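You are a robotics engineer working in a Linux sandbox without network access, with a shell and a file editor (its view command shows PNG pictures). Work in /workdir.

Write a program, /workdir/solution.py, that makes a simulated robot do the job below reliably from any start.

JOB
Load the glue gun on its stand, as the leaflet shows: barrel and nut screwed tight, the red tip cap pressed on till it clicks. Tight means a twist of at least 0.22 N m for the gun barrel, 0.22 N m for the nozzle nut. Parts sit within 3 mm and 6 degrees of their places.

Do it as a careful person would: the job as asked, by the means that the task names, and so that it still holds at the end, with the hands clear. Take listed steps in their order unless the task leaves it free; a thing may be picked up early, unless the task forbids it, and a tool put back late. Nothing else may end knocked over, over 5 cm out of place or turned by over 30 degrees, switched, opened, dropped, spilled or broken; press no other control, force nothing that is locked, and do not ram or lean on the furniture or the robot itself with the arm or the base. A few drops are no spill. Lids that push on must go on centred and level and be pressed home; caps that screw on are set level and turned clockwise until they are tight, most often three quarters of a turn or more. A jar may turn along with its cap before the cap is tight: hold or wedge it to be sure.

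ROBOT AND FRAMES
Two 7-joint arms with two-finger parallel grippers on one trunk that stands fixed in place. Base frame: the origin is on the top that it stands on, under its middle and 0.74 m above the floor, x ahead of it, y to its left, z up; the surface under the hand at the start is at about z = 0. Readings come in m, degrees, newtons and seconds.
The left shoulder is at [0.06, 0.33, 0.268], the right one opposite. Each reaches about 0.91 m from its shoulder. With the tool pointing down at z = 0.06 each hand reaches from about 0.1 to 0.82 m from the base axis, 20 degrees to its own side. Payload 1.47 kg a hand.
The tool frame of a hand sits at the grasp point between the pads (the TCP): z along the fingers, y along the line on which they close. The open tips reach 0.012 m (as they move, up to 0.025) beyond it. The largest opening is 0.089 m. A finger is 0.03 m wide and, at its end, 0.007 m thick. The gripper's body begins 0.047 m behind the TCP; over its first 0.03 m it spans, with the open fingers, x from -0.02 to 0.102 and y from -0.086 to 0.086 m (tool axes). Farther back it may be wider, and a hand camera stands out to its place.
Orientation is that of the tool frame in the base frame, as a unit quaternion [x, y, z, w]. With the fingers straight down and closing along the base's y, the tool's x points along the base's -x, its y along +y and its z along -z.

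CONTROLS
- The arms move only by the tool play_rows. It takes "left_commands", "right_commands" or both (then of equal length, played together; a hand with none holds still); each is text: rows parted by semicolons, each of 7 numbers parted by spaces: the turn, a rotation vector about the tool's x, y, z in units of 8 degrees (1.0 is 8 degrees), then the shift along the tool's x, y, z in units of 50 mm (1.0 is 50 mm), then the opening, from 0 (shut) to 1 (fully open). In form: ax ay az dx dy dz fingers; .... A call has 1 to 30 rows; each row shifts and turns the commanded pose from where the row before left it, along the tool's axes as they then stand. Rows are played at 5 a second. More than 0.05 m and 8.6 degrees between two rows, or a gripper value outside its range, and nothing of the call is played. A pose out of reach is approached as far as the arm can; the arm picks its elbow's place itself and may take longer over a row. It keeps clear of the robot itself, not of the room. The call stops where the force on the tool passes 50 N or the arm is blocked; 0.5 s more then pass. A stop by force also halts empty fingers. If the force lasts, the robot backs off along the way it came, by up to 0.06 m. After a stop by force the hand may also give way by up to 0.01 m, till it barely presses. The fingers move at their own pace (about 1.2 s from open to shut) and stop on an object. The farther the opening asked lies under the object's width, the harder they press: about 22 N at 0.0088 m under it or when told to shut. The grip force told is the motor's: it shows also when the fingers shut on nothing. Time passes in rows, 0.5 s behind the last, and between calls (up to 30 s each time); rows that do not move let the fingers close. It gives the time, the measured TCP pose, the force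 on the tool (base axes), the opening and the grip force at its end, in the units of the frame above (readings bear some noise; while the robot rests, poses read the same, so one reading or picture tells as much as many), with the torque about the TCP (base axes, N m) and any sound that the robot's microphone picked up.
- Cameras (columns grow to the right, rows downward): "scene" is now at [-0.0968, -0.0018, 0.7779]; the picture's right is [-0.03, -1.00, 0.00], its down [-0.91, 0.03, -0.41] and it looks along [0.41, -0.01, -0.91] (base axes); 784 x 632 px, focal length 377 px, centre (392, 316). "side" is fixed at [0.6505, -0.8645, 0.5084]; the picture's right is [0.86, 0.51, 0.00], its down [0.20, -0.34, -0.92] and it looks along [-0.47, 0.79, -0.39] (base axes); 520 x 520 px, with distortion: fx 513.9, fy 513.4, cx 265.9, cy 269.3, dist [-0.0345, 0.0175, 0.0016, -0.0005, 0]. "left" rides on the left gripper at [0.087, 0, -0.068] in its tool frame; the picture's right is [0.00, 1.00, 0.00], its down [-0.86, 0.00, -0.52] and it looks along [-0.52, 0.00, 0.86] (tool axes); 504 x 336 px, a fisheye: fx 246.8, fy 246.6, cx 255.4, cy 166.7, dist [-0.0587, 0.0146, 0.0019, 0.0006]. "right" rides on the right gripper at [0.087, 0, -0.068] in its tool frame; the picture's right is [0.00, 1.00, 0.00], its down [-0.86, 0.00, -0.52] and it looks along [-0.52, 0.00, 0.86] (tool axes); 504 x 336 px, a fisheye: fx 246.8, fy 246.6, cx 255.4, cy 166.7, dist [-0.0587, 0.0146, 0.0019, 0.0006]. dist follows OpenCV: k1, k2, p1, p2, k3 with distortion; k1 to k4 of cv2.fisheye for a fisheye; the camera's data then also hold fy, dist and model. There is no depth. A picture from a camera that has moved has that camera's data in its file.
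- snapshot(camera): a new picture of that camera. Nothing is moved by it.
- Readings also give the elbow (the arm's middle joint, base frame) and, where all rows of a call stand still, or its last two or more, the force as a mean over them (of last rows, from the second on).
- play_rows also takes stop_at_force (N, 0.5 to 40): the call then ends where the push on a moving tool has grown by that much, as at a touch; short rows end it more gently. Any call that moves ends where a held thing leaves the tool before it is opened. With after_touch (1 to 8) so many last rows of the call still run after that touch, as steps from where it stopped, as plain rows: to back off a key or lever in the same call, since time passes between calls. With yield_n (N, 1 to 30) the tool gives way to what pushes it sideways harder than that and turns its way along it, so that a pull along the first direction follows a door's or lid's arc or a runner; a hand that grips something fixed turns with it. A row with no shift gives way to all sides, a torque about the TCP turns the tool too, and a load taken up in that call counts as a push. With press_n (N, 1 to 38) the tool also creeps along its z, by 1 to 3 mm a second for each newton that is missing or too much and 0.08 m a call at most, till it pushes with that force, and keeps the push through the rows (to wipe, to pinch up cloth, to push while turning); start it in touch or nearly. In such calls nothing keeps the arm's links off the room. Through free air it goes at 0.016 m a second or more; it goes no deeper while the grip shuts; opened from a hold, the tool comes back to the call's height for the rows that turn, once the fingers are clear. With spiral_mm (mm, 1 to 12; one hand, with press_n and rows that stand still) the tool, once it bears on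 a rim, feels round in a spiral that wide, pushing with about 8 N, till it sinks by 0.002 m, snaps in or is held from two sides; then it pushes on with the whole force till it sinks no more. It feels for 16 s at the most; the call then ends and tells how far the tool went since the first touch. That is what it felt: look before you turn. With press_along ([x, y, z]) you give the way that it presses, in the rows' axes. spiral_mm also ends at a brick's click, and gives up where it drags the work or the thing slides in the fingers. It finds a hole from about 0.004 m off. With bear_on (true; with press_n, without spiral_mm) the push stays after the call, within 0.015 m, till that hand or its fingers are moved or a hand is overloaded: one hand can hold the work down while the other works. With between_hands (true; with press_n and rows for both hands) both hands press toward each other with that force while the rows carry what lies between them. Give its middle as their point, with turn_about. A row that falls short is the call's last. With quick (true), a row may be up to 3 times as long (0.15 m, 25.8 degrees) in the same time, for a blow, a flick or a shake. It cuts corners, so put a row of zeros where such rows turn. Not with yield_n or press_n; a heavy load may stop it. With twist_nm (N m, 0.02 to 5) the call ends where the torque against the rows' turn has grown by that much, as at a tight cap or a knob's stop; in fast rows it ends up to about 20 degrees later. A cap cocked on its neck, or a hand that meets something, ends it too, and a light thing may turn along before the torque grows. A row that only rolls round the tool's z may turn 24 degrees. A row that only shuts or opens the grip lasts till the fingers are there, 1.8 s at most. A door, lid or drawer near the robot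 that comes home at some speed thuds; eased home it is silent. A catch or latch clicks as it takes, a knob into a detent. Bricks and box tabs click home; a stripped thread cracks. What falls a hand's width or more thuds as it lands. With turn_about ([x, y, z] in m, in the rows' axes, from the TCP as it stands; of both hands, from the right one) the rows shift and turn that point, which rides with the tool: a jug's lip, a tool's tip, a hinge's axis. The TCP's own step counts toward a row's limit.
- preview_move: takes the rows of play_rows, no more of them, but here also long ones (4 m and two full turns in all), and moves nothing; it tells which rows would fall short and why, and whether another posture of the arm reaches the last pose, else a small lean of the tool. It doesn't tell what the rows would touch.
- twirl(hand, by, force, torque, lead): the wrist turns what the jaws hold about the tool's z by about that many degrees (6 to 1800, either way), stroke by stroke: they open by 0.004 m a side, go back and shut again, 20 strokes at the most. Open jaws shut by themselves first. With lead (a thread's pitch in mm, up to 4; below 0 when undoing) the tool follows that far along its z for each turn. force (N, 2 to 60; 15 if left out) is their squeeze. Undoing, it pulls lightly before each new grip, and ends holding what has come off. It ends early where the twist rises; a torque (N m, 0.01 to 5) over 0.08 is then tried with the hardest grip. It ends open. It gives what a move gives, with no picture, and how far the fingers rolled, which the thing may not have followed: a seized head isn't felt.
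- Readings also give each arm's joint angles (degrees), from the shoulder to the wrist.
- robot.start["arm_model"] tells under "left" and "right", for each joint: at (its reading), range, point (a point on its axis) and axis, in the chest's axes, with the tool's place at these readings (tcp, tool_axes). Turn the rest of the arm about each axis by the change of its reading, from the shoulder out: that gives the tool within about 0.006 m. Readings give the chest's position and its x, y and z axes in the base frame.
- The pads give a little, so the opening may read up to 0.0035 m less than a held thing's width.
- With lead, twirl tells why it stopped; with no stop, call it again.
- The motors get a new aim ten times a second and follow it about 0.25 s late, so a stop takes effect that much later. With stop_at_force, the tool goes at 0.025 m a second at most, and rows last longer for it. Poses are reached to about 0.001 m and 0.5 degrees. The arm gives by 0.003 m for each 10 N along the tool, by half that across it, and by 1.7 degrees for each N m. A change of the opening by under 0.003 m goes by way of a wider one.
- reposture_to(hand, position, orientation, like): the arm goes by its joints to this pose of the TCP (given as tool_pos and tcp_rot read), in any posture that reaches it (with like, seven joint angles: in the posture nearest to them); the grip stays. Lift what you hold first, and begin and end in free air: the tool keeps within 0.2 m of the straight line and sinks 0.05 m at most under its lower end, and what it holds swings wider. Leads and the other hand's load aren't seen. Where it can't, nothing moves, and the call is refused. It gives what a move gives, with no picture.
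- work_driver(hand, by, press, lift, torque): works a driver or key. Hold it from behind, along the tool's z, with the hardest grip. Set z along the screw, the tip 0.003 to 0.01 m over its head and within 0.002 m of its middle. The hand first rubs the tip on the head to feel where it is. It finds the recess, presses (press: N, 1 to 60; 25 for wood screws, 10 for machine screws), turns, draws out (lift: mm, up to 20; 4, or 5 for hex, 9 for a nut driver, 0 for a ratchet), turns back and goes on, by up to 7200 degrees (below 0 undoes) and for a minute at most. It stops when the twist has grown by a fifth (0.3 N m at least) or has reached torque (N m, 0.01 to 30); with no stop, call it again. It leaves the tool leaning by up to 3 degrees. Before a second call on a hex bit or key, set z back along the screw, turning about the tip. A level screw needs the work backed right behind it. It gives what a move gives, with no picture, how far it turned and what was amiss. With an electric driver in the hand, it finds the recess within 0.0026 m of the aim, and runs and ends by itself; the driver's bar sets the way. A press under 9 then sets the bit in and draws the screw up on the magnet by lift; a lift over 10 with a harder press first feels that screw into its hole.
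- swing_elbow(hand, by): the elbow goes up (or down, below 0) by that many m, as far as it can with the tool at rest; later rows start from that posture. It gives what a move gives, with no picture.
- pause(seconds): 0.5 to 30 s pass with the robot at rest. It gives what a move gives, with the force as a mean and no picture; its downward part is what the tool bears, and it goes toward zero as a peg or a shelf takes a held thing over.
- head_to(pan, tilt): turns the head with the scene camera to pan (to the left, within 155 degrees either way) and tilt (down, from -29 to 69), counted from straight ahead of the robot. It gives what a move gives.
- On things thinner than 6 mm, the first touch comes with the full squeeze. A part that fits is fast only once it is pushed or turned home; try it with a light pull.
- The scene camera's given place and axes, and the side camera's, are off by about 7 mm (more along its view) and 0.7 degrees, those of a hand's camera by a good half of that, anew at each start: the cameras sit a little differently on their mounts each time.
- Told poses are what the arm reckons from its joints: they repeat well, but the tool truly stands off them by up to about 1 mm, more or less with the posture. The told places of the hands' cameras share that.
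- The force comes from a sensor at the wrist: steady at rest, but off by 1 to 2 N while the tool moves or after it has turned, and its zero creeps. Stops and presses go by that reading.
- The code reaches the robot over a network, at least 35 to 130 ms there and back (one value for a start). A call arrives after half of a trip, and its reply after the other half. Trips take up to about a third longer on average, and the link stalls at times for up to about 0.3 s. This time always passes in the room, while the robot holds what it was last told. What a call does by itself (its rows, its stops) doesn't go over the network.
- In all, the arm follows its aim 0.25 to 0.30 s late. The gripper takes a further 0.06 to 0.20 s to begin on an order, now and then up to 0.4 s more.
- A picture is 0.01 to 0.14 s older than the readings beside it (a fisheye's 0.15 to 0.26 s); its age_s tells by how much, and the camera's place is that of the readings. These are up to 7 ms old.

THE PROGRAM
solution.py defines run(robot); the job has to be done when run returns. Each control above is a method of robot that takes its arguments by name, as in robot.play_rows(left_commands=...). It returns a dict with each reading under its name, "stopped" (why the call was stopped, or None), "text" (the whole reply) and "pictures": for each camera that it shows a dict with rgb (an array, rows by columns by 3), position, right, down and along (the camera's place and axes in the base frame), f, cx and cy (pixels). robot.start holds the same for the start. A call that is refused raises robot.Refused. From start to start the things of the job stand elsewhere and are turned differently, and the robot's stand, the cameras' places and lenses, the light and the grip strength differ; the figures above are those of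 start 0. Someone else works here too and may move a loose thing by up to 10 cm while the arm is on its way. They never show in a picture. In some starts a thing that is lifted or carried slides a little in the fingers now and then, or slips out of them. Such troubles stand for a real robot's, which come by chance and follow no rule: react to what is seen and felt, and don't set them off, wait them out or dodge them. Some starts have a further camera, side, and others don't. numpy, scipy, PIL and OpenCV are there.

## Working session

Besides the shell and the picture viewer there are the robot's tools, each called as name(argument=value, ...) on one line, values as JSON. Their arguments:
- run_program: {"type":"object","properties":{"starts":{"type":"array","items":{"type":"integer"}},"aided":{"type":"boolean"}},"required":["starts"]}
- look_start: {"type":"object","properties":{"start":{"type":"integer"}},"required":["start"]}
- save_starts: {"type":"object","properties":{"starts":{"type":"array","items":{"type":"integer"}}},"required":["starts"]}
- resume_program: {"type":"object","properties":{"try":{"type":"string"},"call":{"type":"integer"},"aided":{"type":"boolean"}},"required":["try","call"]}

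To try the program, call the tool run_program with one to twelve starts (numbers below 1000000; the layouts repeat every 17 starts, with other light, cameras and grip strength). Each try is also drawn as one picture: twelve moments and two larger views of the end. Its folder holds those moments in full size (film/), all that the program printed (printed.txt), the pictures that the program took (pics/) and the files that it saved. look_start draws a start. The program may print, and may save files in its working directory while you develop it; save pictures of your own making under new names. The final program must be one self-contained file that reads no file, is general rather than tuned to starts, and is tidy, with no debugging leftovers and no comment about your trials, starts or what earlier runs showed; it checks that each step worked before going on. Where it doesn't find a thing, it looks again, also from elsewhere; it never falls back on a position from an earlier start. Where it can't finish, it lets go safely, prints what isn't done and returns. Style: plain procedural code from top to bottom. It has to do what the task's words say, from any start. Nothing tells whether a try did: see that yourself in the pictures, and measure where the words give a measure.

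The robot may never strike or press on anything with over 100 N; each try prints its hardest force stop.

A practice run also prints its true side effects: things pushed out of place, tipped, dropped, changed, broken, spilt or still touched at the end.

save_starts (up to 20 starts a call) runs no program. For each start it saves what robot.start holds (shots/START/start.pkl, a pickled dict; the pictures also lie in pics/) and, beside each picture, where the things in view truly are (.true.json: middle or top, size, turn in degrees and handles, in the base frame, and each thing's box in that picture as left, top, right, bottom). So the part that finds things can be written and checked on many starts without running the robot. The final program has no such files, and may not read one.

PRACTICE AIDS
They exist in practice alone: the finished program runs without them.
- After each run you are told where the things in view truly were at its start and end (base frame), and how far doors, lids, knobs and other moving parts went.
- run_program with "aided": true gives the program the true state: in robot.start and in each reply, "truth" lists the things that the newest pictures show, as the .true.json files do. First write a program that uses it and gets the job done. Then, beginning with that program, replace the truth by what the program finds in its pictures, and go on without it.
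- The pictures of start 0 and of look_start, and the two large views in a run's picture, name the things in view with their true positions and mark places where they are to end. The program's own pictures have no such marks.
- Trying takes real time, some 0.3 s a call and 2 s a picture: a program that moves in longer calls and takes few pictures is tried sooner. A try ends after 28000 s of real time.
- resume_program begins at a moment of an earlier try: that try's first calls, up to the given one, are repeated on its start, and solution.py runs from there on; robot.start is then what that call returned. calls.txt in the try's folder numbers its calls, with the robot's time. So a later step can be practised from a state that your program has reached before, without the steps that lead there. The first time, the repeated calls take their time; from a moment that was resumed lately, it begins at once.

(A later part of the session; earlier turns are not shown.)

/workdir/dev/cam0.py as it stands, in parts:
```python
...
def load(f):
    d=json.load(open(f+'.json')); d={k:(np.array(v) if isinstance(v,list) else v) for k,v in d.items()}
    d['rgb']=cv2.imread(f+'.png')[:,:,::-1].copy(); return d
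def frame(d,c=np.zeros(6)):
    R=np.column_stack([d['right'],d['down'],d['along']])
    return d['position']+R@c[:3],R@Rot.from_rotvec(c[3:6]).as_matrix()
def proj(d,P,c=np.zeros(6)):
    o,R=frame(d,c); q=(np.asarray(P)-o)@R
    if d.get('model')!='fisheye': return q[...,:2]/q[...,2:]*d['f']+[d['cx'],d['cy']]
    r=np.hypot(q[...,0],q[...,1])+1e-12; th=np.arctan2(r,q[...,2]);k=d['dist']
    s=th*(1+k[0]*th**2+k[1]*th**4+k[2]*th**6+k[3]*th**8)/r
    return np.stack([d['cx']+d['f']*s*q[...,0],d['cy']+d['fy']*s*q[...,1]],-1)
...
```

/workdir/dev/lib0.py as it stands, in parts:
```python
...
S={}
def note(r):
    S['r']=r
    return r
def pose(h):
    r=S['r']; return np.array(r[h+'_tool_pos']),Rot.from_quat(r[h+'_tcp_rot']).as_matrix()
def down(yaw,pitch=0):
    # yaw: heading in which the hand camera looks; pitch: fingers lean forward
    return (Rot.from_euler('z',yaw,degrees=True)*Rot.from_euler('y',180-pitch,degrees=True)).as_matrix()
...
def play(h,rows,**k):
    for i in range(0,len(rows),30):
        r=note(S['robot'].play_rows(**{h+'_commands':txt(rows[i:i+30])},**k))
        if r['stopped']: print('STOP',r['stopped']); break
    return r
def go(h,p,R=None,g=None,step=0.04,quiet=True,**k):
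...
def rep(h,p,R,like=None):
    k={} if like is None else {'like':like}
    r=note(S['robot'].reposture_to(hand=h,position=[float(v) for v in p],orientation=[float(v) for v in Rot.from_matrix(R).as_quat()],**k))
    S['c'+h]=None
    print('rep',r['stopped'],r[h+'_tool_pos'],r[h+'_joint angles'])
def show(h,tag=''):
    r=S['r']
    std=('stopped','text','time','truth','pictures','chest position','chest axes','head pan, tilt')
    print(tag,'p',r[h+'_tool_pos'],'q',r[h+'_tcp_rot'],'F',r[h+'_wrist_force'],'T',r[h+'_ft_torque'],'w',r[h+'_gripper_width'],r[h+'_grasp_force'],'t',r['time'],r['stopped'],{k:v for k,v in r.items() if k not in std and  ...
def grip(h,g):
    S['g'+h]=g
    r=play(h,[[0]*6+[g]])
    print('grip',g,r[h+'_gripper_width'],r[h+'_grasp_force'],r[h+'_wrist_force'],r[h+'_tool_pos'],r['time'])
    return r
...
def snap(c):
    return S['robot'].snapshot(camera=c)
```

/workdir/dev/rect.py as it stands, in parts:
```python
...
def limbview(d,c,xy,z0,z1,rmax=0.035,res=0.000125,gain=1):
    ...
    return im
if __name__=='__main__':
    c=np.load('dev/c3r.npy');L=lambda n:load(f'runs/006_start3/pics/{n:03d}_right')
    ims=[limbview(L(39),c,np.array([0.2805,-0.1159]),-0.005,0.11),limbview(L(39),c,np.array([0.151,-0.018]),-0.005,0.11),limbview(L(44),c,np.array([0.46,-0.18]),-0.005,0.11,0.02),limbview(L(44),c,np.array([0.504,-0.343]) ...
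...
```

View /workdir/pics/a.png

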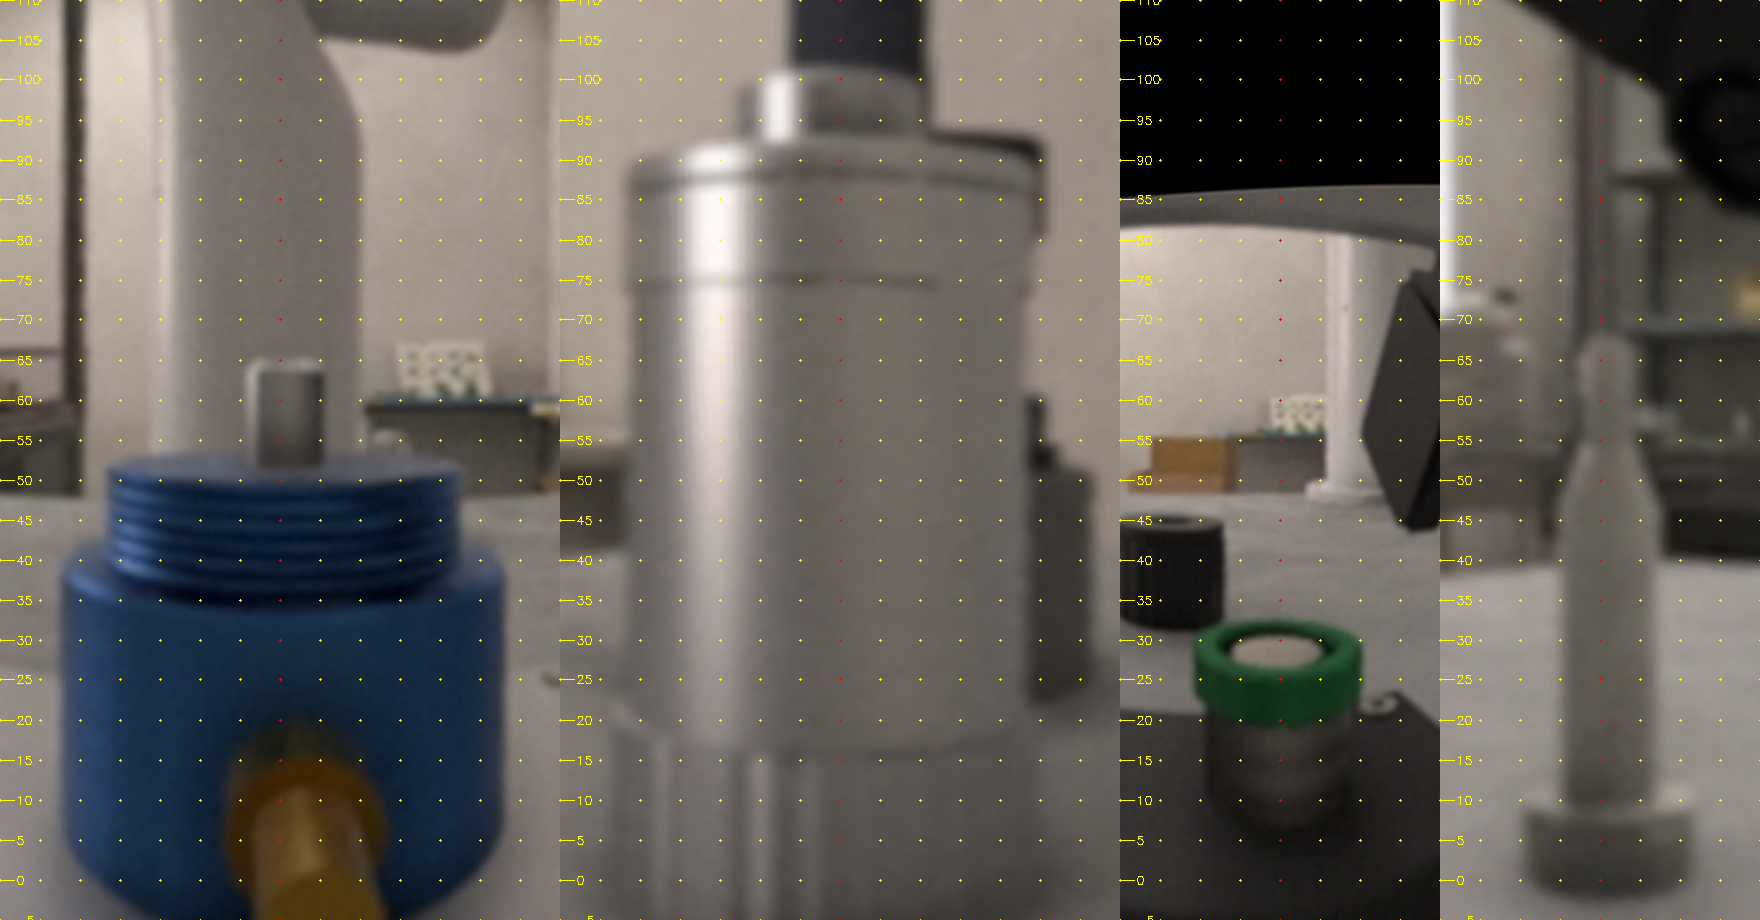

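View /workdir/pics/b.png

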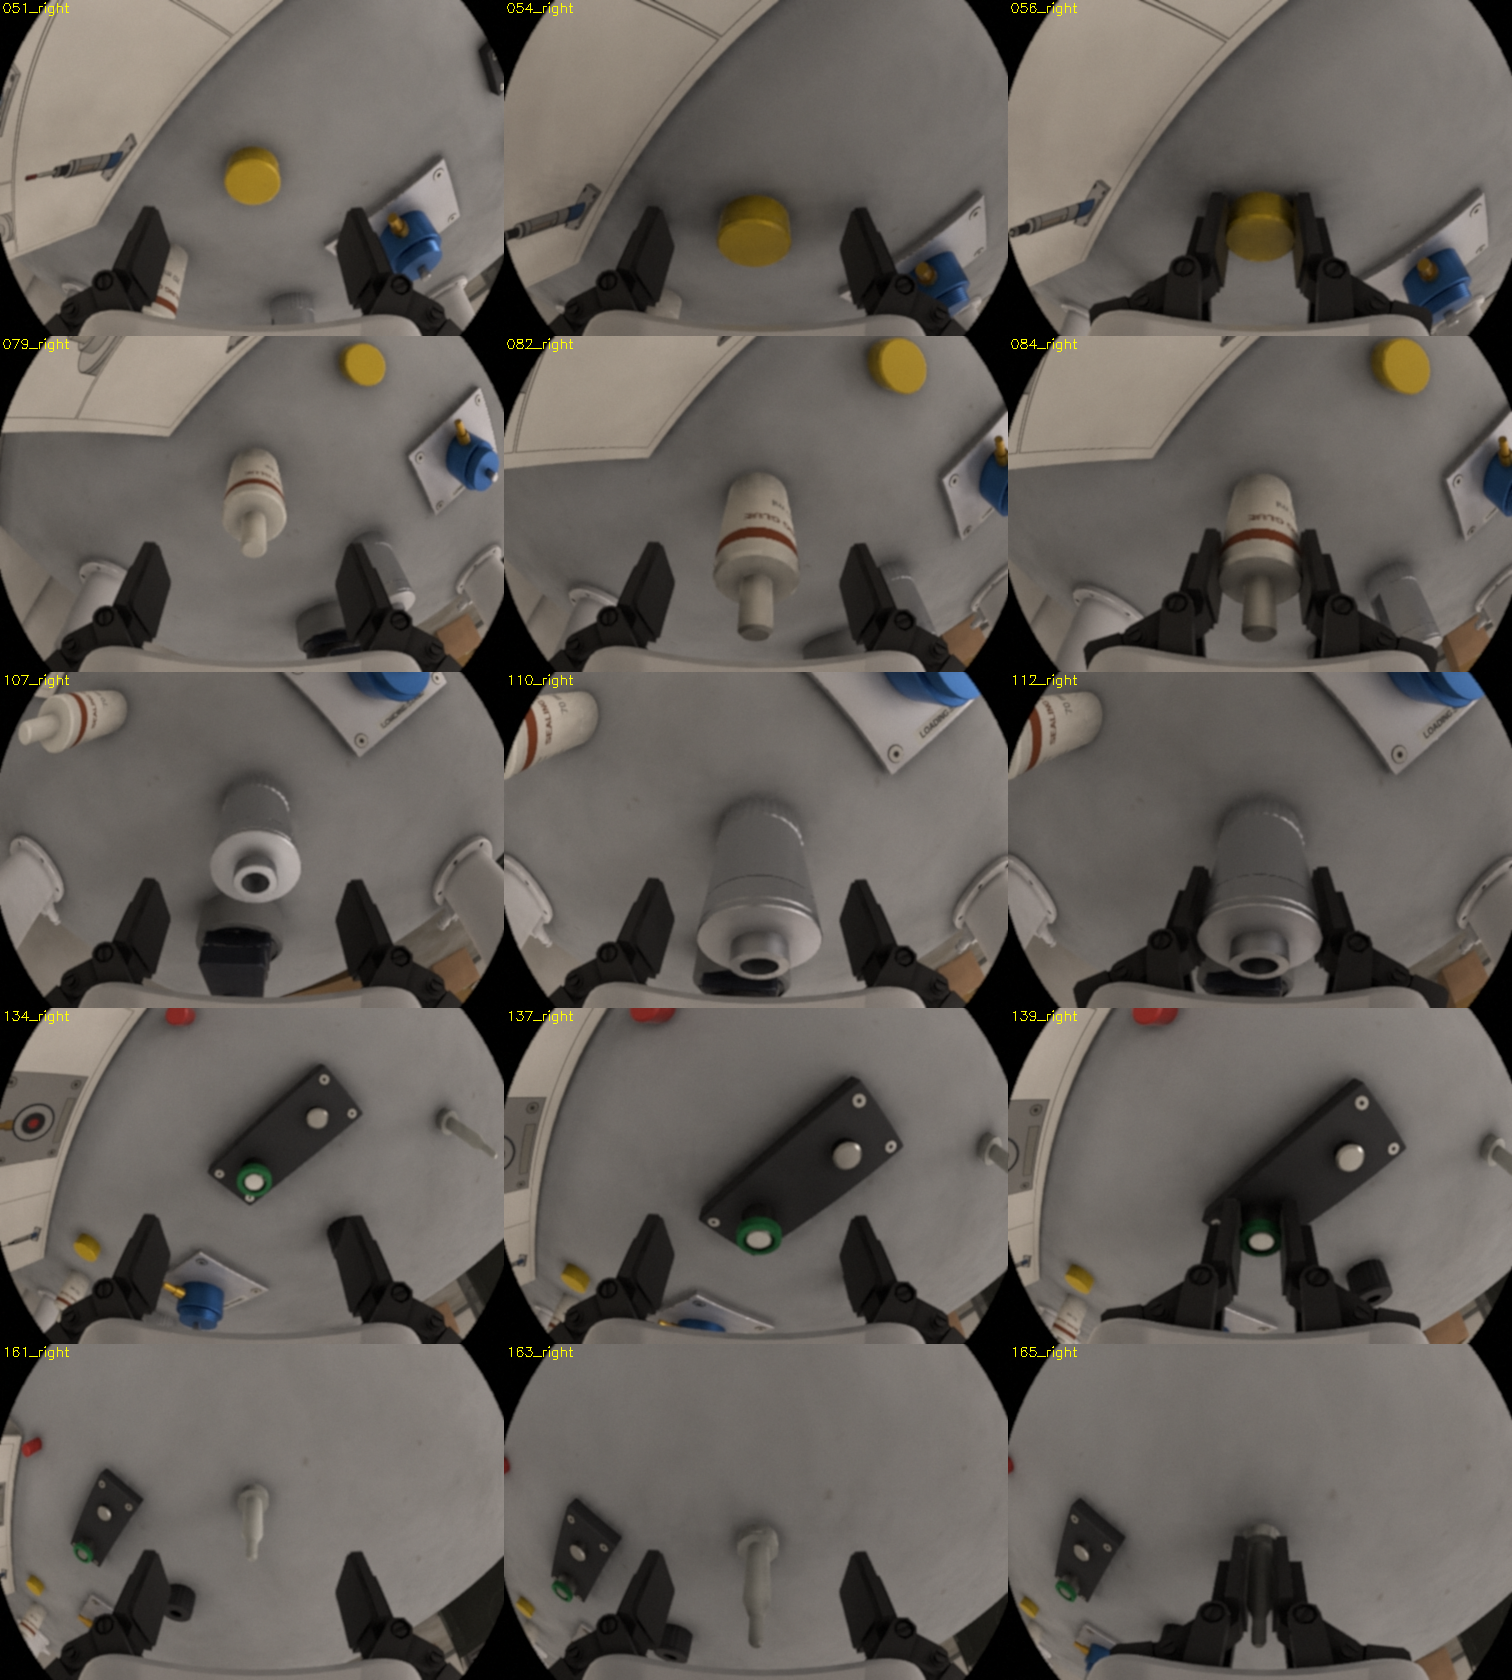

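```bash
cd /workdir; df -h . | tail -1; cat > dev/logger.py <<'E'


import pickle as _pickle
_run = run
class _Log:
    def __init__(s, robot):
        s._r = robot; s.start = robot.start; s.Refused = robot.Refused; s._f = open('log.pkl', 'wb'); s.n = 0
        s._put('start', {}, robot.start)
    def _put(s, n, k, r):
        r = dict(r); r['pictures'] = {c: dict(p, rgb=cv2.imencode('.png', p['rgb'])[1]) for c, p in r.get('pictures', {}).items()}
        _pickle.dump((n, k, r), s._f); s._f.flush()
    def __getattr__(s, n):
        def call(**k):
            r = getattr(s._r, n)(**k); s._put(n, k, r); s.n += 1; return r
        return call
def run(robot):
    _run(_Log(robot))
E
cat dev/lib0.py > solution.py; cat >> solution.py <<'E'
def tip(w): return 0.012+np.sqrt(0.055**2-(w/2-0.0089)**2)-0.04204
def run(robot):
    S['robot']=robot; note(robot.start)
    T={t['name']:np.array(t['centre']) for t in robot.start['truth']}
    h='right'
    go('left',[0.25,0.35,0.42],down(30));go('left',[0.0,0.62,0.45],down(120))
    rep(h,[0.35,-0.2,0.25],down(-135),[40,0,0,100,0,100,0])
    st=np.array([0.2805,-0.1159,0.0])
    def tr(name):
        r=snap(h); print('   TRUE',[(t['centre'],t['tilt'],t['yaw'],t['foot_top_z']) for t in r['truth'] if t['name']==name])
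    # name, width, height of the finger tips on the part, height of what it goes over
    for name,w,tz,top in (('pusher disc',0.035,0.003,0.064),('short glue cartridge',0.04,0.05,0.072),('gun barrel',0.052,0.06,0.165),('neck seal',0.022,0.0,0.165),('bead nozzle',0.012,0.018,0.165),('nozzle nut',0.034,0.004,0.225),('tip cap',0.014,0.003,0.225)):
        c=T[name]; R=down(90); z0=0.024 if 'seal' in name else 0
        off=tz+tip(w); gz=z0+off; op=(w+0.016)/0.0887
        go(h,[c[0],c[1],0.28],R,g=op); go(h,[c[0],c[1],gz+0.05],R); snap(h); go(h,[c[0],c[1],gz],R,step=0.01); snap(h)
        grip(h,0); show(h,'== '+name); tr(name)
        off=pose(h)[0][2]-z0
        go(h,[c[0],c[1],0.28],R); go(h,st+[0,0,0.28],R); go(h,st+[0,0,top+off+0.006],R); play(h,[[0]*7]); show(h,'hover'); tr(name)
        go(h,st+[0,0,(0.03 if 'barrel' in name else top-0.08 if 'nut' in name else top-0.03)+off],R,stop_at_force=3); show(h,'touch foot %.4f'%(pose(h)[0][2]-off)); tr(name)
        play(h,[[0]*7]*10,press_n=10 if ('barrel' in name or 'nut' in name) else 20,spiral_mm=4); S['c'+h]=None; show(h,'spiral foot %.4f'%(pose(h)[0][2]-off)); print(S['r']['text'].split('\n')[0],S['r']['text'].split('\n')[-1]); tr(name)
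        if 'barrel' in name or 'nut' in name:
            for i in range(2):
                r=note(robot.twirl(hand=h,by=1200,force=20,torque=0.3,lead=2)); show(h,'twirl'); print([l for l in r['text'].split('\n') if not l.startswith(('left_','right_','chest','head'))]); tr(name)
        grip(h,op); tr(name)
        go(h,pose(h)[0]+[0,0,0.06],R); tr(name)
        go(h,st+[0,0,0.30],R)
E
cat dev/logger.py >> solution.py; cp solution.py dev/mech1.py
```

```text
/dev/vda        252G  1.6G   80G   2% /
```

run_program(starts=[3], aided=true)

```text
start 3: the program ran to its end; ended at 421 s after 158 calls; force stops 0; side effects: none; picture: runs/007_start3/film.png
truly, at the start (base frame, m): pusher disc middle [0.347, 0.028, 0.009], turned -73.0 degrees; short glue cartridge middle [0.248, 0.112, 0.051], turned 39.0 degrees; neck seal middle [0.46, -0.18, 0.027], turned -45.0 degrees; bead nozzle middle [0.504, -0.343, 0.034], turned 9.0 degrees; gun barrel middle [0.151, -0.018, 0.05], turned 175.0 degrees; nozzle nut middle [0.386, -0.264, 0.015], turned -151.0 degrees; tip cap middle [0.567, -0.136, 0.01], turned 45.0 degrees; leaflet middle [0.5, 0.104, 0.133], turned -45.0 degrees
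truly, at the end (base frame, m): pusher disc middle [0.282, -0.114, 0.061], turned -46.0 degrees; short glue cartridge middle [0.281, -0.115, 0.103], turned 63.0 degrees; neck seal middle [0.281, -0.115, 0.144], turned -53.0 degrees; bead nozzle middle [0.281, -0.115, 0.181], turned -114.0 degrees; gun barrel middle [0.281, -0.115, 0.091], turned 171.0 degrees; nozzle nut middle [0.281, -0.115, 0.147], turned 121.0 degrees; tip cap middle [0.281, -0.115, 0.213], turned 45.0 degrees; leaflet middle [0.5, 0.104, 0.133], turned -45.0 degrees
.281, -0.1147, 0.1684] 383.9
   TRUE [([0.281, -0.115, 0.147], 0, 121.0, [0.132, 0.161])]
   TRUE [([0.281, -0.115, 0.147], 0, 121.0, [0.132, 0.161])]
grip 0 0.0136 28.3 [-0.1, -0.1, -0.2] [0.5673, -0.135, 0.0285] 395.2
== tip cap p [0.5673, -0.135, 0.0285] q [0.708, -0.706, 0.001, -0.002] F [-0.1, -0.1, -0.2] T [0.02, -0.02, 0.0] w 0.0136 28.3 t 395.2 None {}
   TRUE [([0.568, -0.136, 0.01], 0, 45.0, [0.0, 0.02])]
hover p [0.2797, -0.1159, 0.2601] q [0.708, -0.706, 0.001, -0.002] F [-0.1, 0.2, -0.1] T [-0.02, -0.01, -0.01] w 0.0136 28.0 t 401.2 None {}
   TRUE [([0.28, -0.116, 0.243], 0, 45.0, [0.233, 0.253])]
STOP stopped in row 1 (right hand): the force on the tool changed by as much as was asked; the commanded pose now lies on the row's line, as far along as the tool got
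go right [ 0.28  -0.116  0.224] err [0.5 0.8 6.9] [ 0.24 -0.08 -0.16] F [1.3, 1.8, -1.8] w 0.0136 28.0 t 403.4 [1.7, -41.0, 35.5, 145.1, 23.7, 71.5, 111.9]
touch foot 0.2024 p [0.2805, -0.1152, 0.2309] q [0.708, -0.706, 0.001, -0.002] F [1.3, 1.8, -1.8] T [0.06, -0.03, 0.02] w 0.0136 28.0 t 403.4 stopped in row 1 (right hand): the force on the tool changed by as much as was asked; the commanded pose now lies on the row's line, as far along as the tool got {'heard': 'snap', 'stopped in row 1 (right hand)': "the force on the tool changed by as much as was asked; the commanded pose now lies on the row's line, as far along as the tool got"}
   TRUE [([0.281, -0.115, 0.213], 0, 45.0, [0.203, 0.223])]
STOP stopped in row 10 (right hand): it sank and bears again, or is held from two sides; the commanded pose is now the measured one
spiral foot 0.2004 p [0.2809, -0.1143, 0.2289] q [0.708, -0.706, 0.004, 0.006] F [-1.0, 0.0, 0.0] T [0.03, 0.02, 0.01] w 0.0136 28.4 t 417.9 stopped in row 10 (right hand): it sank and bears again, or is held from two sides; the commanded pose is now the measured one {'the right tool went since the first touch': [0.0002, 0.0005, -0.0019], 'stopped in row 10 (right hand)': 'it sank and bears again, or is held from two sides; the commanded pose is now the measured one'}
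time: 417.9 stopped in row 10 (right hand): it sank and bears again, or is held from two sides; the commanded pose is now the measured one
   TRUE [([0.281, -0.115, 0.213], 0, 45.0, [0.203, 0.223])]
grip 0.3382187147688839 0.0299 0.0 [0.1, -0.1, -0.3] [0.2809, -0.1142, 0.2289] 419.2
   TRUE [([0.281, -0.115, 0.213], 0, 45.0, [0.203, 0.223])]
   TRUE [([0.281, -0.115, 0.213], 0, 45.0, [0.203, 0.223])]
```

```bash
cd /workdir; R=$(ls -d runs/*|tail -1); grep -v "^STOP\|^grip\|^go" $R/printed.txt | sed 's/stopped in row.*tool got//' | cut -c1-420 | head -90; ls -la $R
```

```text
rep None [0.3497, -0.1997, 0.2498] [45.2, -32.7, -17.6, 141.7, -10.0, 70.0, -11.3]
== pusher disc p [0.3468, 0.0276, 0.0273] q [0.708, -0.706, 0.0, 0.003] F [-0.6, -1.0, -1.1] T [0.02, -0.12, 0.05] w 0.034 28.2 t 19.2 None {}
   TRUE [([0.347, 0.028, 0.009], 0, -73.0, [0.0, 0.018])]
hover p [0.2795, -0.1163, 0.0976] q [0.708, -0.706, 0.0, 0.003] F [-0.8, -1.1, -1.6] T [0.03, -0.14, 0.05] w 0.0337 28.4 t 25.3 None {}
   TRUE [([0.28, -0.116, 0.077], 0, -74.0, [0.067, 0.086])]
touch foot 0.0513 p [0.2805, -0.1159, 0.0786] q [0.708, -0.706, 0.0, 0.002] F [0.7, -0.1, -0.4] T [0.02, 0.0, -0.01] w 0.0337 27.9 t 27.1 "}
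   TRUE [([0.281, -0.115, 0.062], 1, -75.0, [0.052, 0.071])]
spiral foot 0.0506 p [0.2807, -0.1159, 0.0779] q [-0.702, 0.713, 0.001, -0.004] F [2.2, 3.3, 3.7] T [0.03, -0.06, 0.0] w 0.0337 27.7 t 44.5 None {'the right tool went since the first touch': [0.0001, -0.0002, -0.0006]}
time: 44.5 head pan, tilt: [-5.1, 62.0]
   TRUE [([0.281, -0.115, 0.061], 0, -76.0, [0.052, 0.07])]
   TRUE [([0.281, -0.115, 0.061], 0, -76.0, [0.052, 0.07])]
   TRUE [([0.281, -0.115, 0.061], 0, -76.0, [0.052, 0.07])]
== short glue cartridge p [0.2476, 0.1119, 0.073] q [-0.707, 0.707, 0.0, -0.001] F [0.0, 0.1, 0.1] T [-0.03, 0.03, 0.0] w 0.0394 26.6 t 57.7 None {}
   TRUE [([0.248, 0.112, 0.051], 0, 39.0, [0.0, 0.102])]
hover p [0.2795, -0.116, 0.1508] q [-0.707, 0.707, 0.0, -0.001] F [0.2, -0.2, -0.9] T [0.04, 0.04, 0.0] w 0.0394 27.4 t 63.9 None {}
   TRUE [([0.28, -0.116, 0.129], 0, 38.0, [0.078, 0.18])]
touch foot 0.0522 p [0.2803, -0.1154, 0.1252] q [0.707, -0.707, -0.001, -0.001] F [0.0, 0.6, 1.0] T [-0.04, -0.03, -0.02] w 0.0394 26.9 t 66.0 "}
   TRUE [([0.281, -0.115, 0.103], 0, 38.0, [0.052, 0.154])]
spiral foot 0.0520 p [0.2823, -0.1139, 0.125] q [0.731, -0.683, -0.004, 0.0] F [-3.1, -0.5, 7.1] T [0.08, 0.18, 0.05] w 0.0394 27.0 t 83.3 None {'the right tool went since the first touch': [0.0018, 0.0015, -0.0001]}
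time: 83.3 head pan, tilt: [-5.1, 62.0]
   TRUE [([0.283, -0.114, 0.103], 1, 41.0, [0.052, 0.154])]
   TRUE [([0.282, -0.114, 0.103], 0, 41.0, [0.052, 0.154])]
   TRUE [([0.282, -0.114, 0.103], 0, 41.0, [0.052, 0.154])]
== gun barrel p [0.1502, -0.0185, 0.0822] q [0.707, -0.707, 0.0, 0.002] F [0.3, 0.1, 0.3] T [0.0, 0.02, 0.01] w 0.0517 27.3 t 94.7 None {}
   TRUE [([0.151, -0.018, 0.05], 0, 175.0, [0.0, 0.1])]
hover p [0.2795, -0.1158, 0.2533] q [-0.707, 0.708, 0.001, -0.003] F [0.1, 0.1, -1.0] T [-0.02, 0.03, 0.0] w 0.0517 27.2 t 99.7 None {}
   TRUE [([0.28, -0.116, 0.221], 0, 175.0, [0.171, 0.271])]
touch foot 0.0480 p [0.281, -0.1152, 0.1302] q [-0.707, 0.708, -0.002, 0.001] F [3.4, 3.2, -3.7] T [-0.01, -0.04, 0.01] w 0.0513 25.6 t 105.7 "}
   TRUE [([0.281, -0.115, 0.097], 0, 169.0, [0.047, 0.147])]
spiral foot 0.0478 p [0.2811, -0.1154, 0.13] q [-0.706, 0.708, 0.001, 0.002] F [-0.7, 0.1, 0.7] T [0.14, -0.05, -0.05] w 0.0513 26.1 t 111.1 stopped in row 10 (right hand): it sank and bears again, or is held from two sides; the commanded pose is now the measured one {'the right tool went since the first touch': [0.0, -0.0001, -0.0002], 'stopped in row 10 (right hand)': 'it sank and bears again, or is held from two s
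time: 111.1 stopped in row 10 (right hand): it sank and bears again, or is held from two sides; the commanded pose is now the measured one
   TRUE [([0.281, -0.115, 0.097], 0, 169.0, [0.047, 0.147])]
twirl p [0.2812, -0.114, 0.1251] q [-0.172, 0.985, -0.003, -0.002] F [0.5, 0.7, 1.0] T [-0.01, 0.08, -0.04] w 0.0643 0.0 t 173.0 None {'fingers rolled': 970.0, 'strokes': 6}
['time: 173.0', 'fingers rolled: 970.0', 'strokes: 6']
   TRUE [([0.281, -0.115, 0.092], 0, -81.0, [0.042, 0.142])]
twirl p [0.2809, -0.1145, 0.1244] q [0.735, -0.678, 0.0, 0.002] F [0.2, -0.2, -0.3] T [0.02, 0.03, 0.01] w 0.0649 0.0 t 196.7 the twist at the wrist rose to the torque asked for {'fingers rolled': 85.0, 'strokes': 3}
['time: 196.7', 'fingers rolled: 85.0', 'strokes: 3', 'stopped: the twist at the wrist rose to the torque asked for']
   TRUE [([0.281, -0.115, 0.091], 0, 173.0, [0.041, 0.141])]
   TRUE [([0.281, -0.115, 0.091], 0, 173.0, [0.041, 0.141])]
   TRUE [([0.281, -0.115, 0.091], 0, 173.0, [0.041, 0.141])]
== neck seal p [0.4597, -0.1801, 0.0489] q [-0.707, 0.707, 0.001, -0.001] F [0.1, -0.1, 0.0] T [0.0, 0.01, 0.01] w 0.0211 27.9 t 207.3 None {}
   TRUE [([0.46, -0.18, 0.028], 1, -45.0, [0.024, 0.031])]
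hover p [0.2802, -0.1156, 0.1962] q [-0.707, 0.707, 0.001, -0.002] F [0.0, -0.2, 0.2] T [0.02, 0.0, 0.0] w 0.0211 27.8 t 213.0 None {}
   TRUE [([0.28, -0.115, 0.175], 1, -45.0, [0.172, 0.178])]
touch foot 0.1511 p [0.2808, -0.1148, 0.176] q [-0.707, 0.707, 0.001, -0.002] F [-0.3, 0.1, -0.3] T [-0.01, -0.04, 0.01] w 0.0211 28.1 t 214.9 "}
   TRUE [([0.281, -0.114, 0.155], 1, -45.0, [0.151, 0.158])]
spiral foot 0.1411 p [0.2797, -0.1147, 0.166] q [-0.706, 0.708, -0.009, 0.008] F [-0.8, -0.5, 0.9] T [-0.01, 0.01, 0.01] w 0.0211 28.4 t 223.1 stopped in row 10 (right hand): it sank and bears again, or is held from two sides; the commanded pose is now the measured one {'the right tool went since the first touch': [-0.0015, 0.0007, -0.0001], 'stopped in row 10 (right hand)': 'it sank and bears again, or is held from 
time: 223.1 stopped in row 10 (right hand): it sank and bears again, or is held from two sides; the commanded pose is now the measured one
   TRUE [([0.281, -0.114, 0.145], 2, -45.0, [0.141, 0.148])]
   TRUE [([0.281, -0.114, 0.144], 0, -45.0, [0.141, 0.147])]
   TRUE [([0.281, -0.114, 0.144], 0, -45.0, [0.141, 0.147])]
== bead nozzle p [0.5043, -0.3424, 0.0428] q [-0.707, 0.707, 0.0, 0.001] F [-0.1, -0.1, 0.0] T [0.02, -0.02, 0.02] w 0.0122 28.2 t 233.7 None {}
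   TRUE [([0.505, -0.343, 0.034], 0, 9.0, [0.0, 0.068])]
hover p [0.2804, -0.1165, 0.2142] q [-0.706, 0.708, 0.0, 0.001] F [-0.2, -0.3, -0.1] T [0.05, -0.04, 0.01] w 0.0122 27.7 t 239.9 None {}
   TRUE [([0.281, -0.117, 0.205], 0, 9.0, [0.171, 0.239])]
touch foot 0.1517 p [0.2801, -0.1158, 0.1945] q [-0.707, 0.708, -0.001, 0.002] F [0.3, 0.5, 0.2] T [-0.06, 0.02, -0.02] w 0.0122 27.7 t 241.7 "}
   TRUE [([0.281, -0.116, 0.186], 0, 9.0, [0.152, 0.22])]
spiral foot 0.1474 p [0.2802, -0.1126, 0.1902] q [0.711, -0.703, 0.009, 0.009] F [-0.4, -0.4, 1.2] T [-0.03, 0.0, 0.0] w 0.0119 27.6 t 249.9 stopped in row 10 (right hand): it sank and bears again, or is held from two sides; the commanded pose is now the measured one {'the right tool went since the first touch': [-0.0003, 0.003, 0.0], 'stopped in row 10 (right hand)': 'it sank and bears again, or is held from two sid
time: 249.9 stopped in row 10 (right hand): it sank and bears again, or is held from two sides; the commanded pose is now the measured one
   TRUE [([0.281, -0.113, 0.181], 1, 11.0, [0.147, 0.216])]
   TRUE [([0.281, -0.114, 0.181], 0, 12.0, [0.147, 0.215])]
   TRUE [([0.281, -0.114, 0.181], 0, 12.0, [0.147, 0.215])]
== nozzle nut p [0.3864, -0.2637, 0.028] q [-0.707, 0.708, 0.0, 0.001] F [0.1, 0.2, 0.2] T [-0.04, 0.01, -0.01] w 0.034 27.5 t 260.2 None {}
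   TRUE [([0.387, -0.264, 0.015], 0, -151.0, [0.0, 0.029])]
hover p [0.2803, -0.1159, 0.2588] q [-0.706, 0.708, -0.001, 0.001] F [0.2, 0.3, 0.0] T [-0.05, 0.02, 0.0] w 0.0337 27.8 t 265.6 None {}
   TRUE [([0.28, -0.116, 0.246], 0, -158.0, [0.231, 0.26])]
touch foot 0.1440 p [0.2807, -0.116, 0.172] q [-0.706, 0.708, 0.0, 0.0] F [-0.1, 0.0, 0.1] T [0.01, -0.01, 0.0] w 0.0337 28.0 t 269.8 None {}
   TRUE [([0.281, -0.116, 0.159], 0, -158.0, [0.144, 0.174])]
spiral foot 0.1406 p [0.2832, -0.1148, 0.1686] q [0.708, -0.706, -0.004, -0.001] F [-1.0, 0.2, 1.4] T [0.02, 0.0, -0.01] w 0.0337 28.1 t 277.9 stopped in row 10 (right hand): it sank and bears again, or is held from two sides; the commanded pose is now the measured one {'the right tool went since the first touch': [0.0017, -0.0006, 0.0004], 'stopped in row 10 (right hand)': 'it sank and bears again, or is held from t
time: 277.9 stopped in row 10 (right hand): it sank and bears again, or is held from two sides; the commanded pose is now the measured one
   TRUE [([0.283, -0.115, 0.156], 1, -159.0, [0.141, 0.171])]
twirl p [0.2811, -0.1144, 0.1689] q [-0.177, 0.984, -0.005, 0.004] F [0.2, 0.7, 1.2] T [0.0, 0.05, -0.04] w 0.0496 0.2 t 356.9 None {'fingers rolled': 970.0, 'strokes': 7}
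['time: 356.9', 'fingers rolled: 970.0', 'strokes: 7']
   TRUE [([0.281, -0.115, 0.147], 0, -94.0, [0.133, 0.162])]
twirl p [0.281, -0.1146, 0.1684] q [0.802, -0.597, 0.004, 0.001] F [-0.1, -0.1, -0.3] T [0.01, -0.03, 0.0] w 0.05 0.0 t 383.0 the twist at the wrist rose to the torque asked for {'fingers rolled': 148.0, 'strokes': 3}
['time: 383.0', 'fingers rolled: 148.0', 'strokes: 3', 'stopped: the twist at the wrist rose to the torque asked for']
   TRUE [([0.281, -0.115, 0.147], 0, 121.0, [0.132, 0.161])]
   TRUE [([0.281, -0.115, 0.147], 0, 121.0, [0.132, 0.161])]
   TRUE [([0.281, -0.115, 0.147], 0, 121.0, [0.132, 0.161])]
== tip cap p [0.5673, -0.135, 0.0285] q [0.708, -0.706, 0.001, -0.002] F [-0.1, -0.1, -0.2] T [0.02, -0.02, 0.0] w 0.0136 28.3 t 395.2 None {}
   TRUE [([0.568, -0.136, 0.01], 0, 45.0, [0.0, 0.02])]
hover p [0.2797, -0.1159, 0.2601] q [0.708, -0.706, 0.001, -0.002] F [-0.1, 0.2, -0.1] T [-0.02, -0.01, -0.01] w 0.0136 28.0 t 401.2 None {}
   TRUE [([0.28, -0.116, 0.243], 0, 45.0, [0.233, 0.253])]
touch foot 0.2024 p [0.2805, -0.1152, 0.2309] q [0.708, -0.706, 0.001, -0.002] F [1.3, 1.8, -1.8] T [0.06, -0.03, 0.02] w 0.0136 28.0 t 403.4 "}
   TRUE [([0.281, -0.115, 0.213], 0, 45.0, [0.203, 0.223])]
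spiral foot 0.2004 p [0.2809, -0.1143, 0.2289] q [0.708, -0.706, 0.004, 0.006] F [-1.0, 0.0, 0.0] T [0.03, 0.02, 0.01] w 0.0136 28.4 t 417.9 stopped in row 10 (right hand): it sank and bears again, or is held from two sides; the commanded pose is now the measured one {'the right tool went since the first touch': [0.0002, 0.0005, -0.0019], 'stopped in row 10 (right hand)': 'it sank and bears again, or is held from two
time: 417.9 stopped in row 10 (right hand): it sank and bears again, or is held from two sides; the commanded pose is now the measured one
   TRUE [([0.281, -0.115, 0.213], 0, 45.0, [0.203, 0.223])]
   TRUE [([0.281, -0.115, 0.213], 0, 45.0, [0.203, 0.223])]
   TRUE [([0.281, -0.115, 0.213], 0, 45.0, [0.203, 0.223])]
total 15068
drwxr-xr-x 4 agent agent     4096 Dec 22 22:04 .
drwxr-xr-x 7 agent agent     4096 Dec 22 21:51 ..
-rw-r--r-- 1 agent agent     3236 Jan  1  1970 calls.txt
drwxr-xr-x 2 agent agent     4096 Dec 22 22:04 film
-rw-r--r-- 1 agent agent  1105596 Jan  1  1970 film.png
-rw-r--r-- 1 agent agent 14272647 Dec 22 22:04 log.pkl
drwxr-xr-x 2 agent agent     4096 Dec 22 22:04 pics
-rw-r--r-- 1 agent agent    16458 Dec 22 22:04 printed.txt
-rw-r--r-- 1 agent agent     5582 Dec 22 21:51 solution.py
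```

```bash
cd /workdir; cat > dev/lg.py <<'E'
import pickle,cv2,numpy as np,glob
def read(run):
    if isinstance(run,int): run=glob.glob(f'/workdir/runs/{run:03d}_*')[0]
    L=[];f=open(run+'/log.pkl','rb')
    while True:
        try: n,k,r=pickle.load(f)
        except Exception: break
        for p in r['pictures'].values(): p['rgb']=cv2.imdecode(p['rgb'],1)
        L.append((n,k,r))
    return L
E
cat > dev/t.py <<'E'
from lg import *; from cam0 import *
np.set_printoptions(precision=2,suppress=True,linewidth=160)
L=read(7);ims=[]
for i,(n,k,r) in enumerate(L):
    if 'time' in r: last=r
    if 'heard' in r: print(i,n,r['time'],r['heard'])
    if n=='snapshot':
        R=Rot.from_quat(last['right_tcp_rot']).as_matrix();o,C=frame(r['pictures']['right'])
        if len(ims)%4==0: print(i,1000*R.T@(o-last['right_tool_pos']),last['right_tool_pos'],last['right_joint angles'])
        ims.append(r['pictures']['right']['rgb'][80:,130:380,::-1])
print(len(ims))
G=[ims[0:8],ims[8:16],ims[16:22]+ims[24:26],ims[26:34],ims[34:42],ims[42:48]+ims[50:52],ims[52:60]]
cv2.imwrite('pics/a.png',np.vstack([np.hstack([g[j] for j in (0,2,3,4,6,7)]) for g in G]))
E
python3 dev/t.py
```

```text
6 [ 87.49   0.13 -67.63] [0.347, 0.0282, 0.077] [34.9, 12.2, 16.5, 129.7, -5.2, 39.1, 144.8]
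17 [ 87.49  -0.26 -67.85] [0.2805, -0.1159, 0.0786] [33.4, -15.2, 11.6, 160.5, 5.4, 34.8, 130.1]
27 [ 88.49   0.29 -66.87] [0.2481, 0.1118, 0.1237] [36.8, 11.4, 31.0, 123.1, -7.8, 47.5, 162.6]
38 [ 87.41   0.   -67.65] [0.2803, -0.1154, 0.1252] [31.2, -23.7, 13.6, 157.8, 7.8, 45.5, 128.2]
48 [ 87.68   0.18 -67.08] [0.1501, -0.0185, 0.1323] [35.4, -25.0, 38.8, 153.1, 20.8, 49.3, 147.5]
59 [ 87.2   -0.01 -67.48] [0.281, -0.1152, 0.1302] [28.5, -24.5, 16.4, 157.2, 9.0, 46.7, 127.4]
67 [ 87.44   0.53 -67.96] [0.2809, -0.1145, 0.1244] [4.6, -28.8, 41.1, 156.4, 24.7, 49.2, 110.5]
77 [ 87.1    0.09 -67.8 ] [0.4597, -0.1801, 0.0489] [-6.1, 11.9, 26.1, 137.5, -9.7, 32.3, 117.6]
88 [ 87.4   -0.18 -67.79] [0.2797, -0.1146, 0.166] [4.6, -36.5, 39.1, 153.6, 25.2, 57.8, 114.1]
98 [ 87.6    0.1  -67.52] [0.5043, -0.3424, 0.0428] [-12.0, 14.2, 10.1, 134.2, -4.4, 31.8, 91.6]
109 [ 87.26   0.08 -67.8 ] [0.2802, -0.1126, 0.1901] [3.7, -36.6, 38.0, 149.1, 22.7, 64.0, 114.5]
119 [ 87.51   0.18 -67.52] [0.3864, -0.2637, 0.028] [-10.0, 0.2, 21.4, 157.2, 0.0, 22.5, 101.6]
130 [ 86.98  -0.81 -67.53] [0.2811, -0.1144, 0.1689] [-12.0, -45.9, 52.2, 151.1, 37.7, 66.2, 172.5]
140 [ 87.5    0.46 -67.23] [0.5669, -0.1352, 0.0792] [-6.0, 27.8, 29.6, 110.0, -18.4, 46.7, 123.2]
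150 play_rows 403.4 snap
151 [ 87.41  -0.14 -67.42] [0.2805, -0.1152, 0.2309] [1.7, -41.0, 35.5, 145.1, 23.7, 71.5, 111.9]
60
```

View /workdir/pics/a.png

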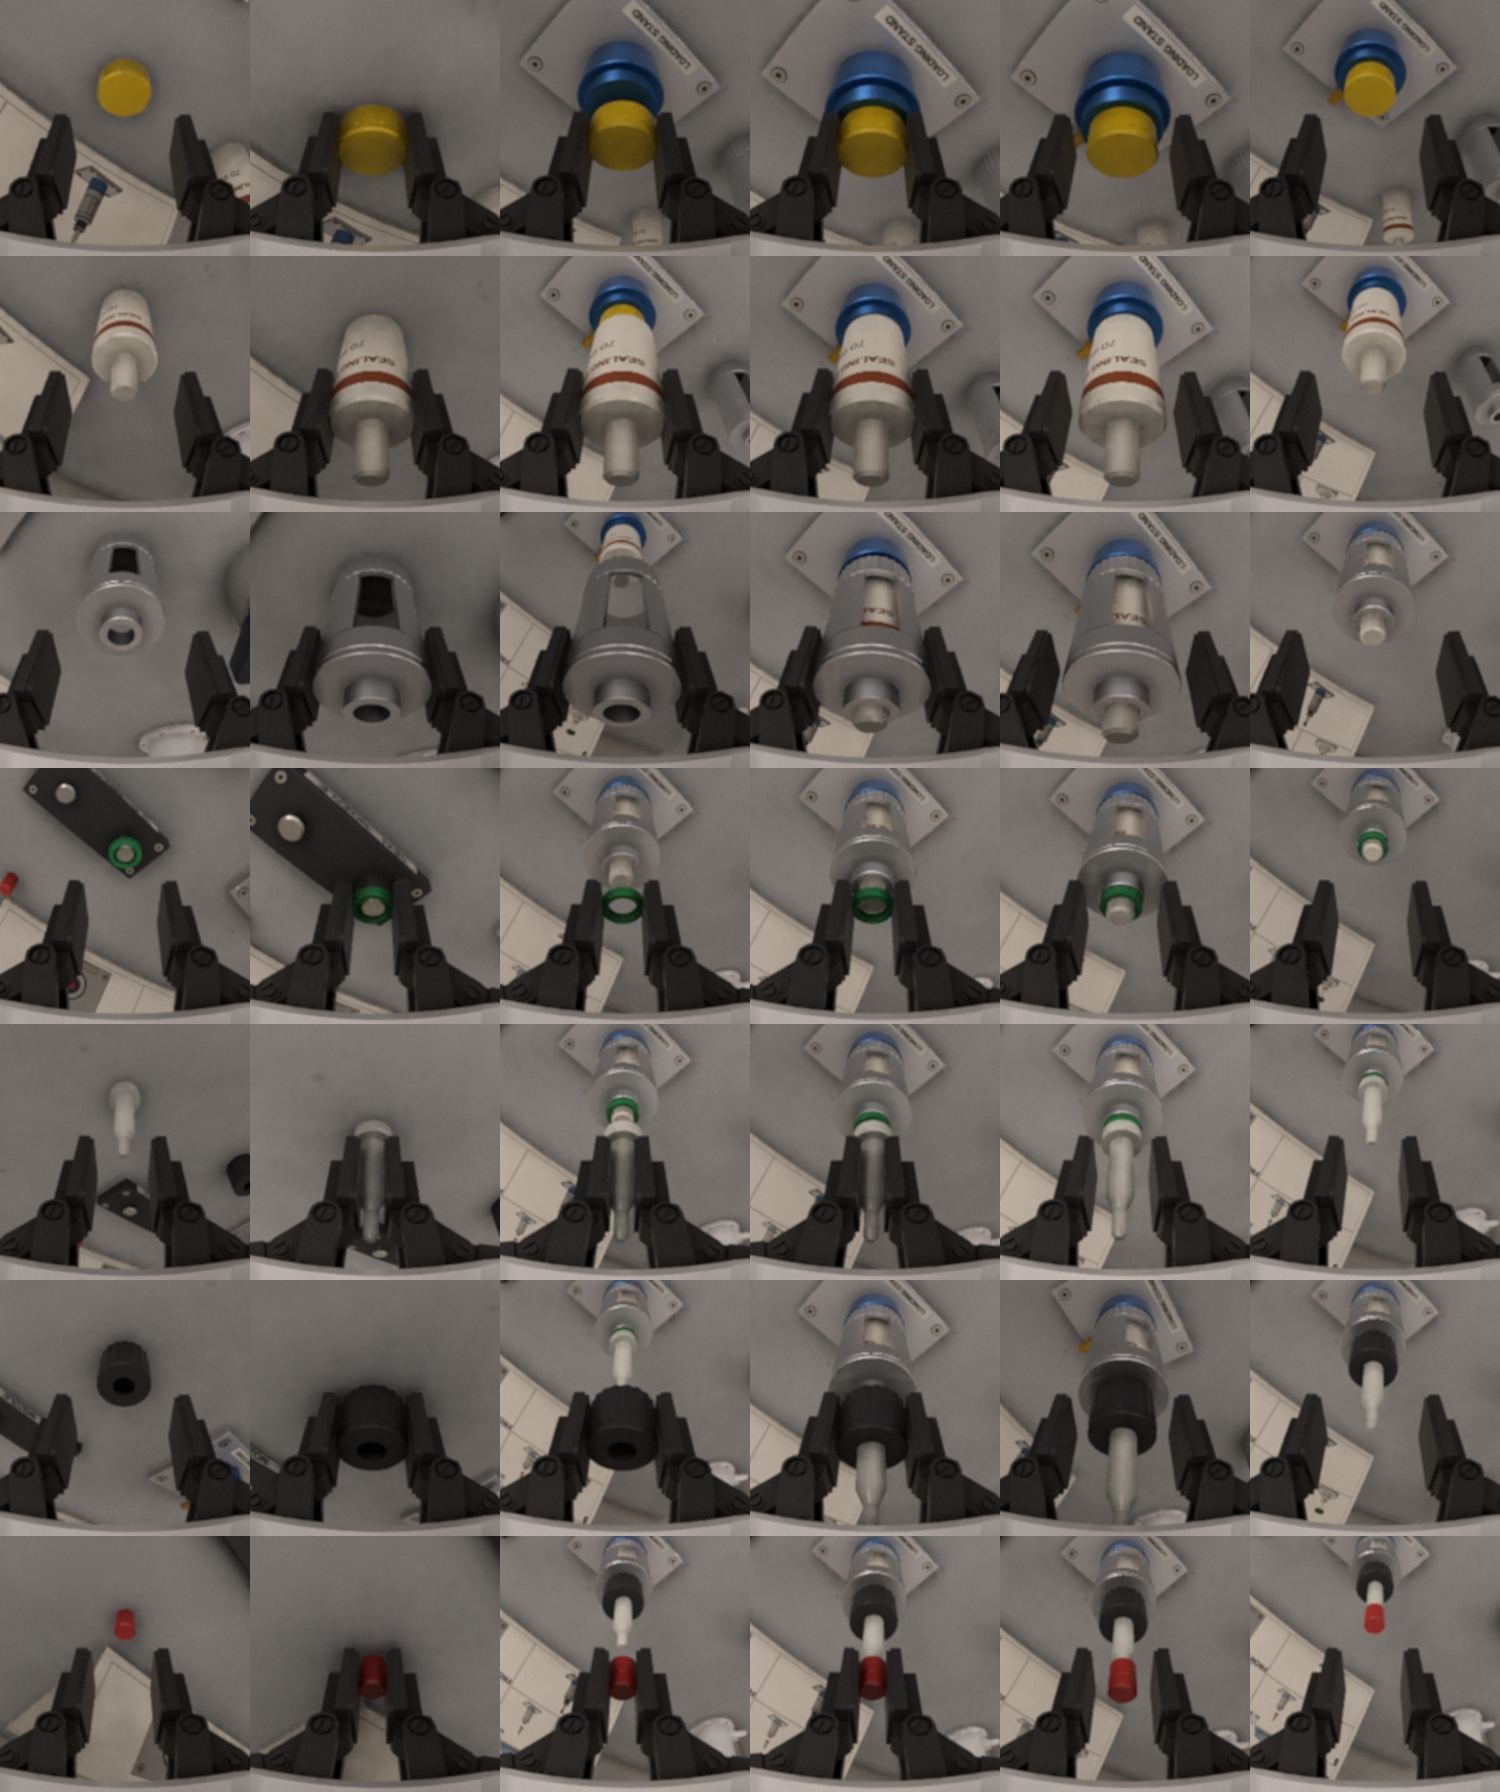

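```bash
cd /workdir; cat > dev/t.py <<'E'
from lg import *; from cam0 import *; from rect import limbview
import json
def plane(d,o,a,b,W,H,res,c=np.zeros(6),grid=0.05):
    X,Y=np.meshgrid(np.arange(*W,res),np.arange(H[1],H[0],-res))
    uv=proj(d,o+X[...,None]*a+Y[...,None]*b,c).astype(np.float32)
    im=cv2.remap(d['rgb'][:,:,::-1].copy(),uv[...,0],uv[...,1],cv2.INTER_CUBIC)
    for i in range(int(np.ceil(W[0]/grid)),int(W[1]/grid)+1):
        for j in range(int(np.ceil(H[0]/grid)),int(H[1]/grid)+1):
            cv2.circle(im,(int((i*grid-W[0])/res),int((H[1]-j*grid)/res)),1,(0,0,255) if i*j==0 else (0,255,255),-1)
    return im
if __name__=='__main__':
  s=pickle.load(open('shots/7/start.pkl','rb'))
  y=np.radians(-41);w=np.array([np.cos(y),np.sin(y),0]);n=np.array([-w[1],w[0],0]);Z=np.array([0,0,1.])
  o=np.array([0.521,0.071,0])-0.0965*n;u=n*np.sin(np.radians(35))+Z*np.cos(np.radians(35))
  A=plane(s['pictures']['scene'],o,w,u,(-.25,.25),(-.04,.36),0.0007)
  c=np.load('dev/c3r.npy');L=lambda n,h='right':load(f'runs/006_start3/pics/{n:03d}_{h}')
  w=np.array([.7071,-.7071,0]);n=np.array([.7071,.7071,0])
  B=plane(L(134),np.array([.46,-.18,.012]),w,n,(-.04,.1),(-.035,.035),0.00025,c,0.01)
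  B2=plane(L(5),np.array([.2805,-.1159,.008]),w,n,(-.14,.14),(-.07,.07),0.0005,c,0.02)
  C=limbview(L(82),c,np.array([.2485,.112]),-0.03,.13,0.03,0.00025)
  sd=s['pictures']['side'];sd['model']='p'
  s3=pickle.load(open('shots/3/start.pkl','rb'))
  T=plane(s3['pictures']['scene'],np.array([.2805,-.1159,0]),w,n,(-.9,.8),(-.6,.6),0.002,grid=0.1)
  M=np.zeros((1230,1400,3),np.uint8)
  def put(i,x,y): M[y:y+i.shape[0],x:x+i.shape[1]]=i
  put(A,0,0);put(B,730,0);put(B2,730,290);put(C,0,580);put(T,260,590)
  cv2.imwrite('pics/a.png',M)
  ims=[]
  for k in (0,1,2,4,5,7):
    s=pickle.load(open(f'shots/{k}/start.pkl','rb'));sd=s['pictures']['side'];sd['model']='p';print(k,sd['position'],s['right_tool_pos'])
    ims.append(plane(sd,np.array(s['right_tool_pos']),np.array([1.,0,0]),Z,(-.15,.13),(-.05,.25),0.0006,grid=0.02))
  cv2.imwrite('pics/b.png',np.vstack([np.hstack(ims[:3]),np.hstack(ims[3:])]))
E
python3 dev/t.py; cp dev/t.py dev/pl.py
```

```text
0 [ 0.6505 -0.8645  0.5084] [0.3888, -0.5084, 0.2878]
1 [ 0.5716 -1.3116  0.5038] [0.4093, -0.4929, 0.2696]
2 [ 0.3521 -1.2315  0.591 ] [0.4336, -0.3291, 0.3194]
4 [ 0.3296 -0.8924  0.4514] [0.402, -0.3577, 0.3289]
5 [ 0.5887 -1.2201  0.6053] [0.4444, -0.4644, 0.3331]
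7 [ 0.6632 -1.0779  0.4013] [0.4329, -0.1637, 0.2989]
```

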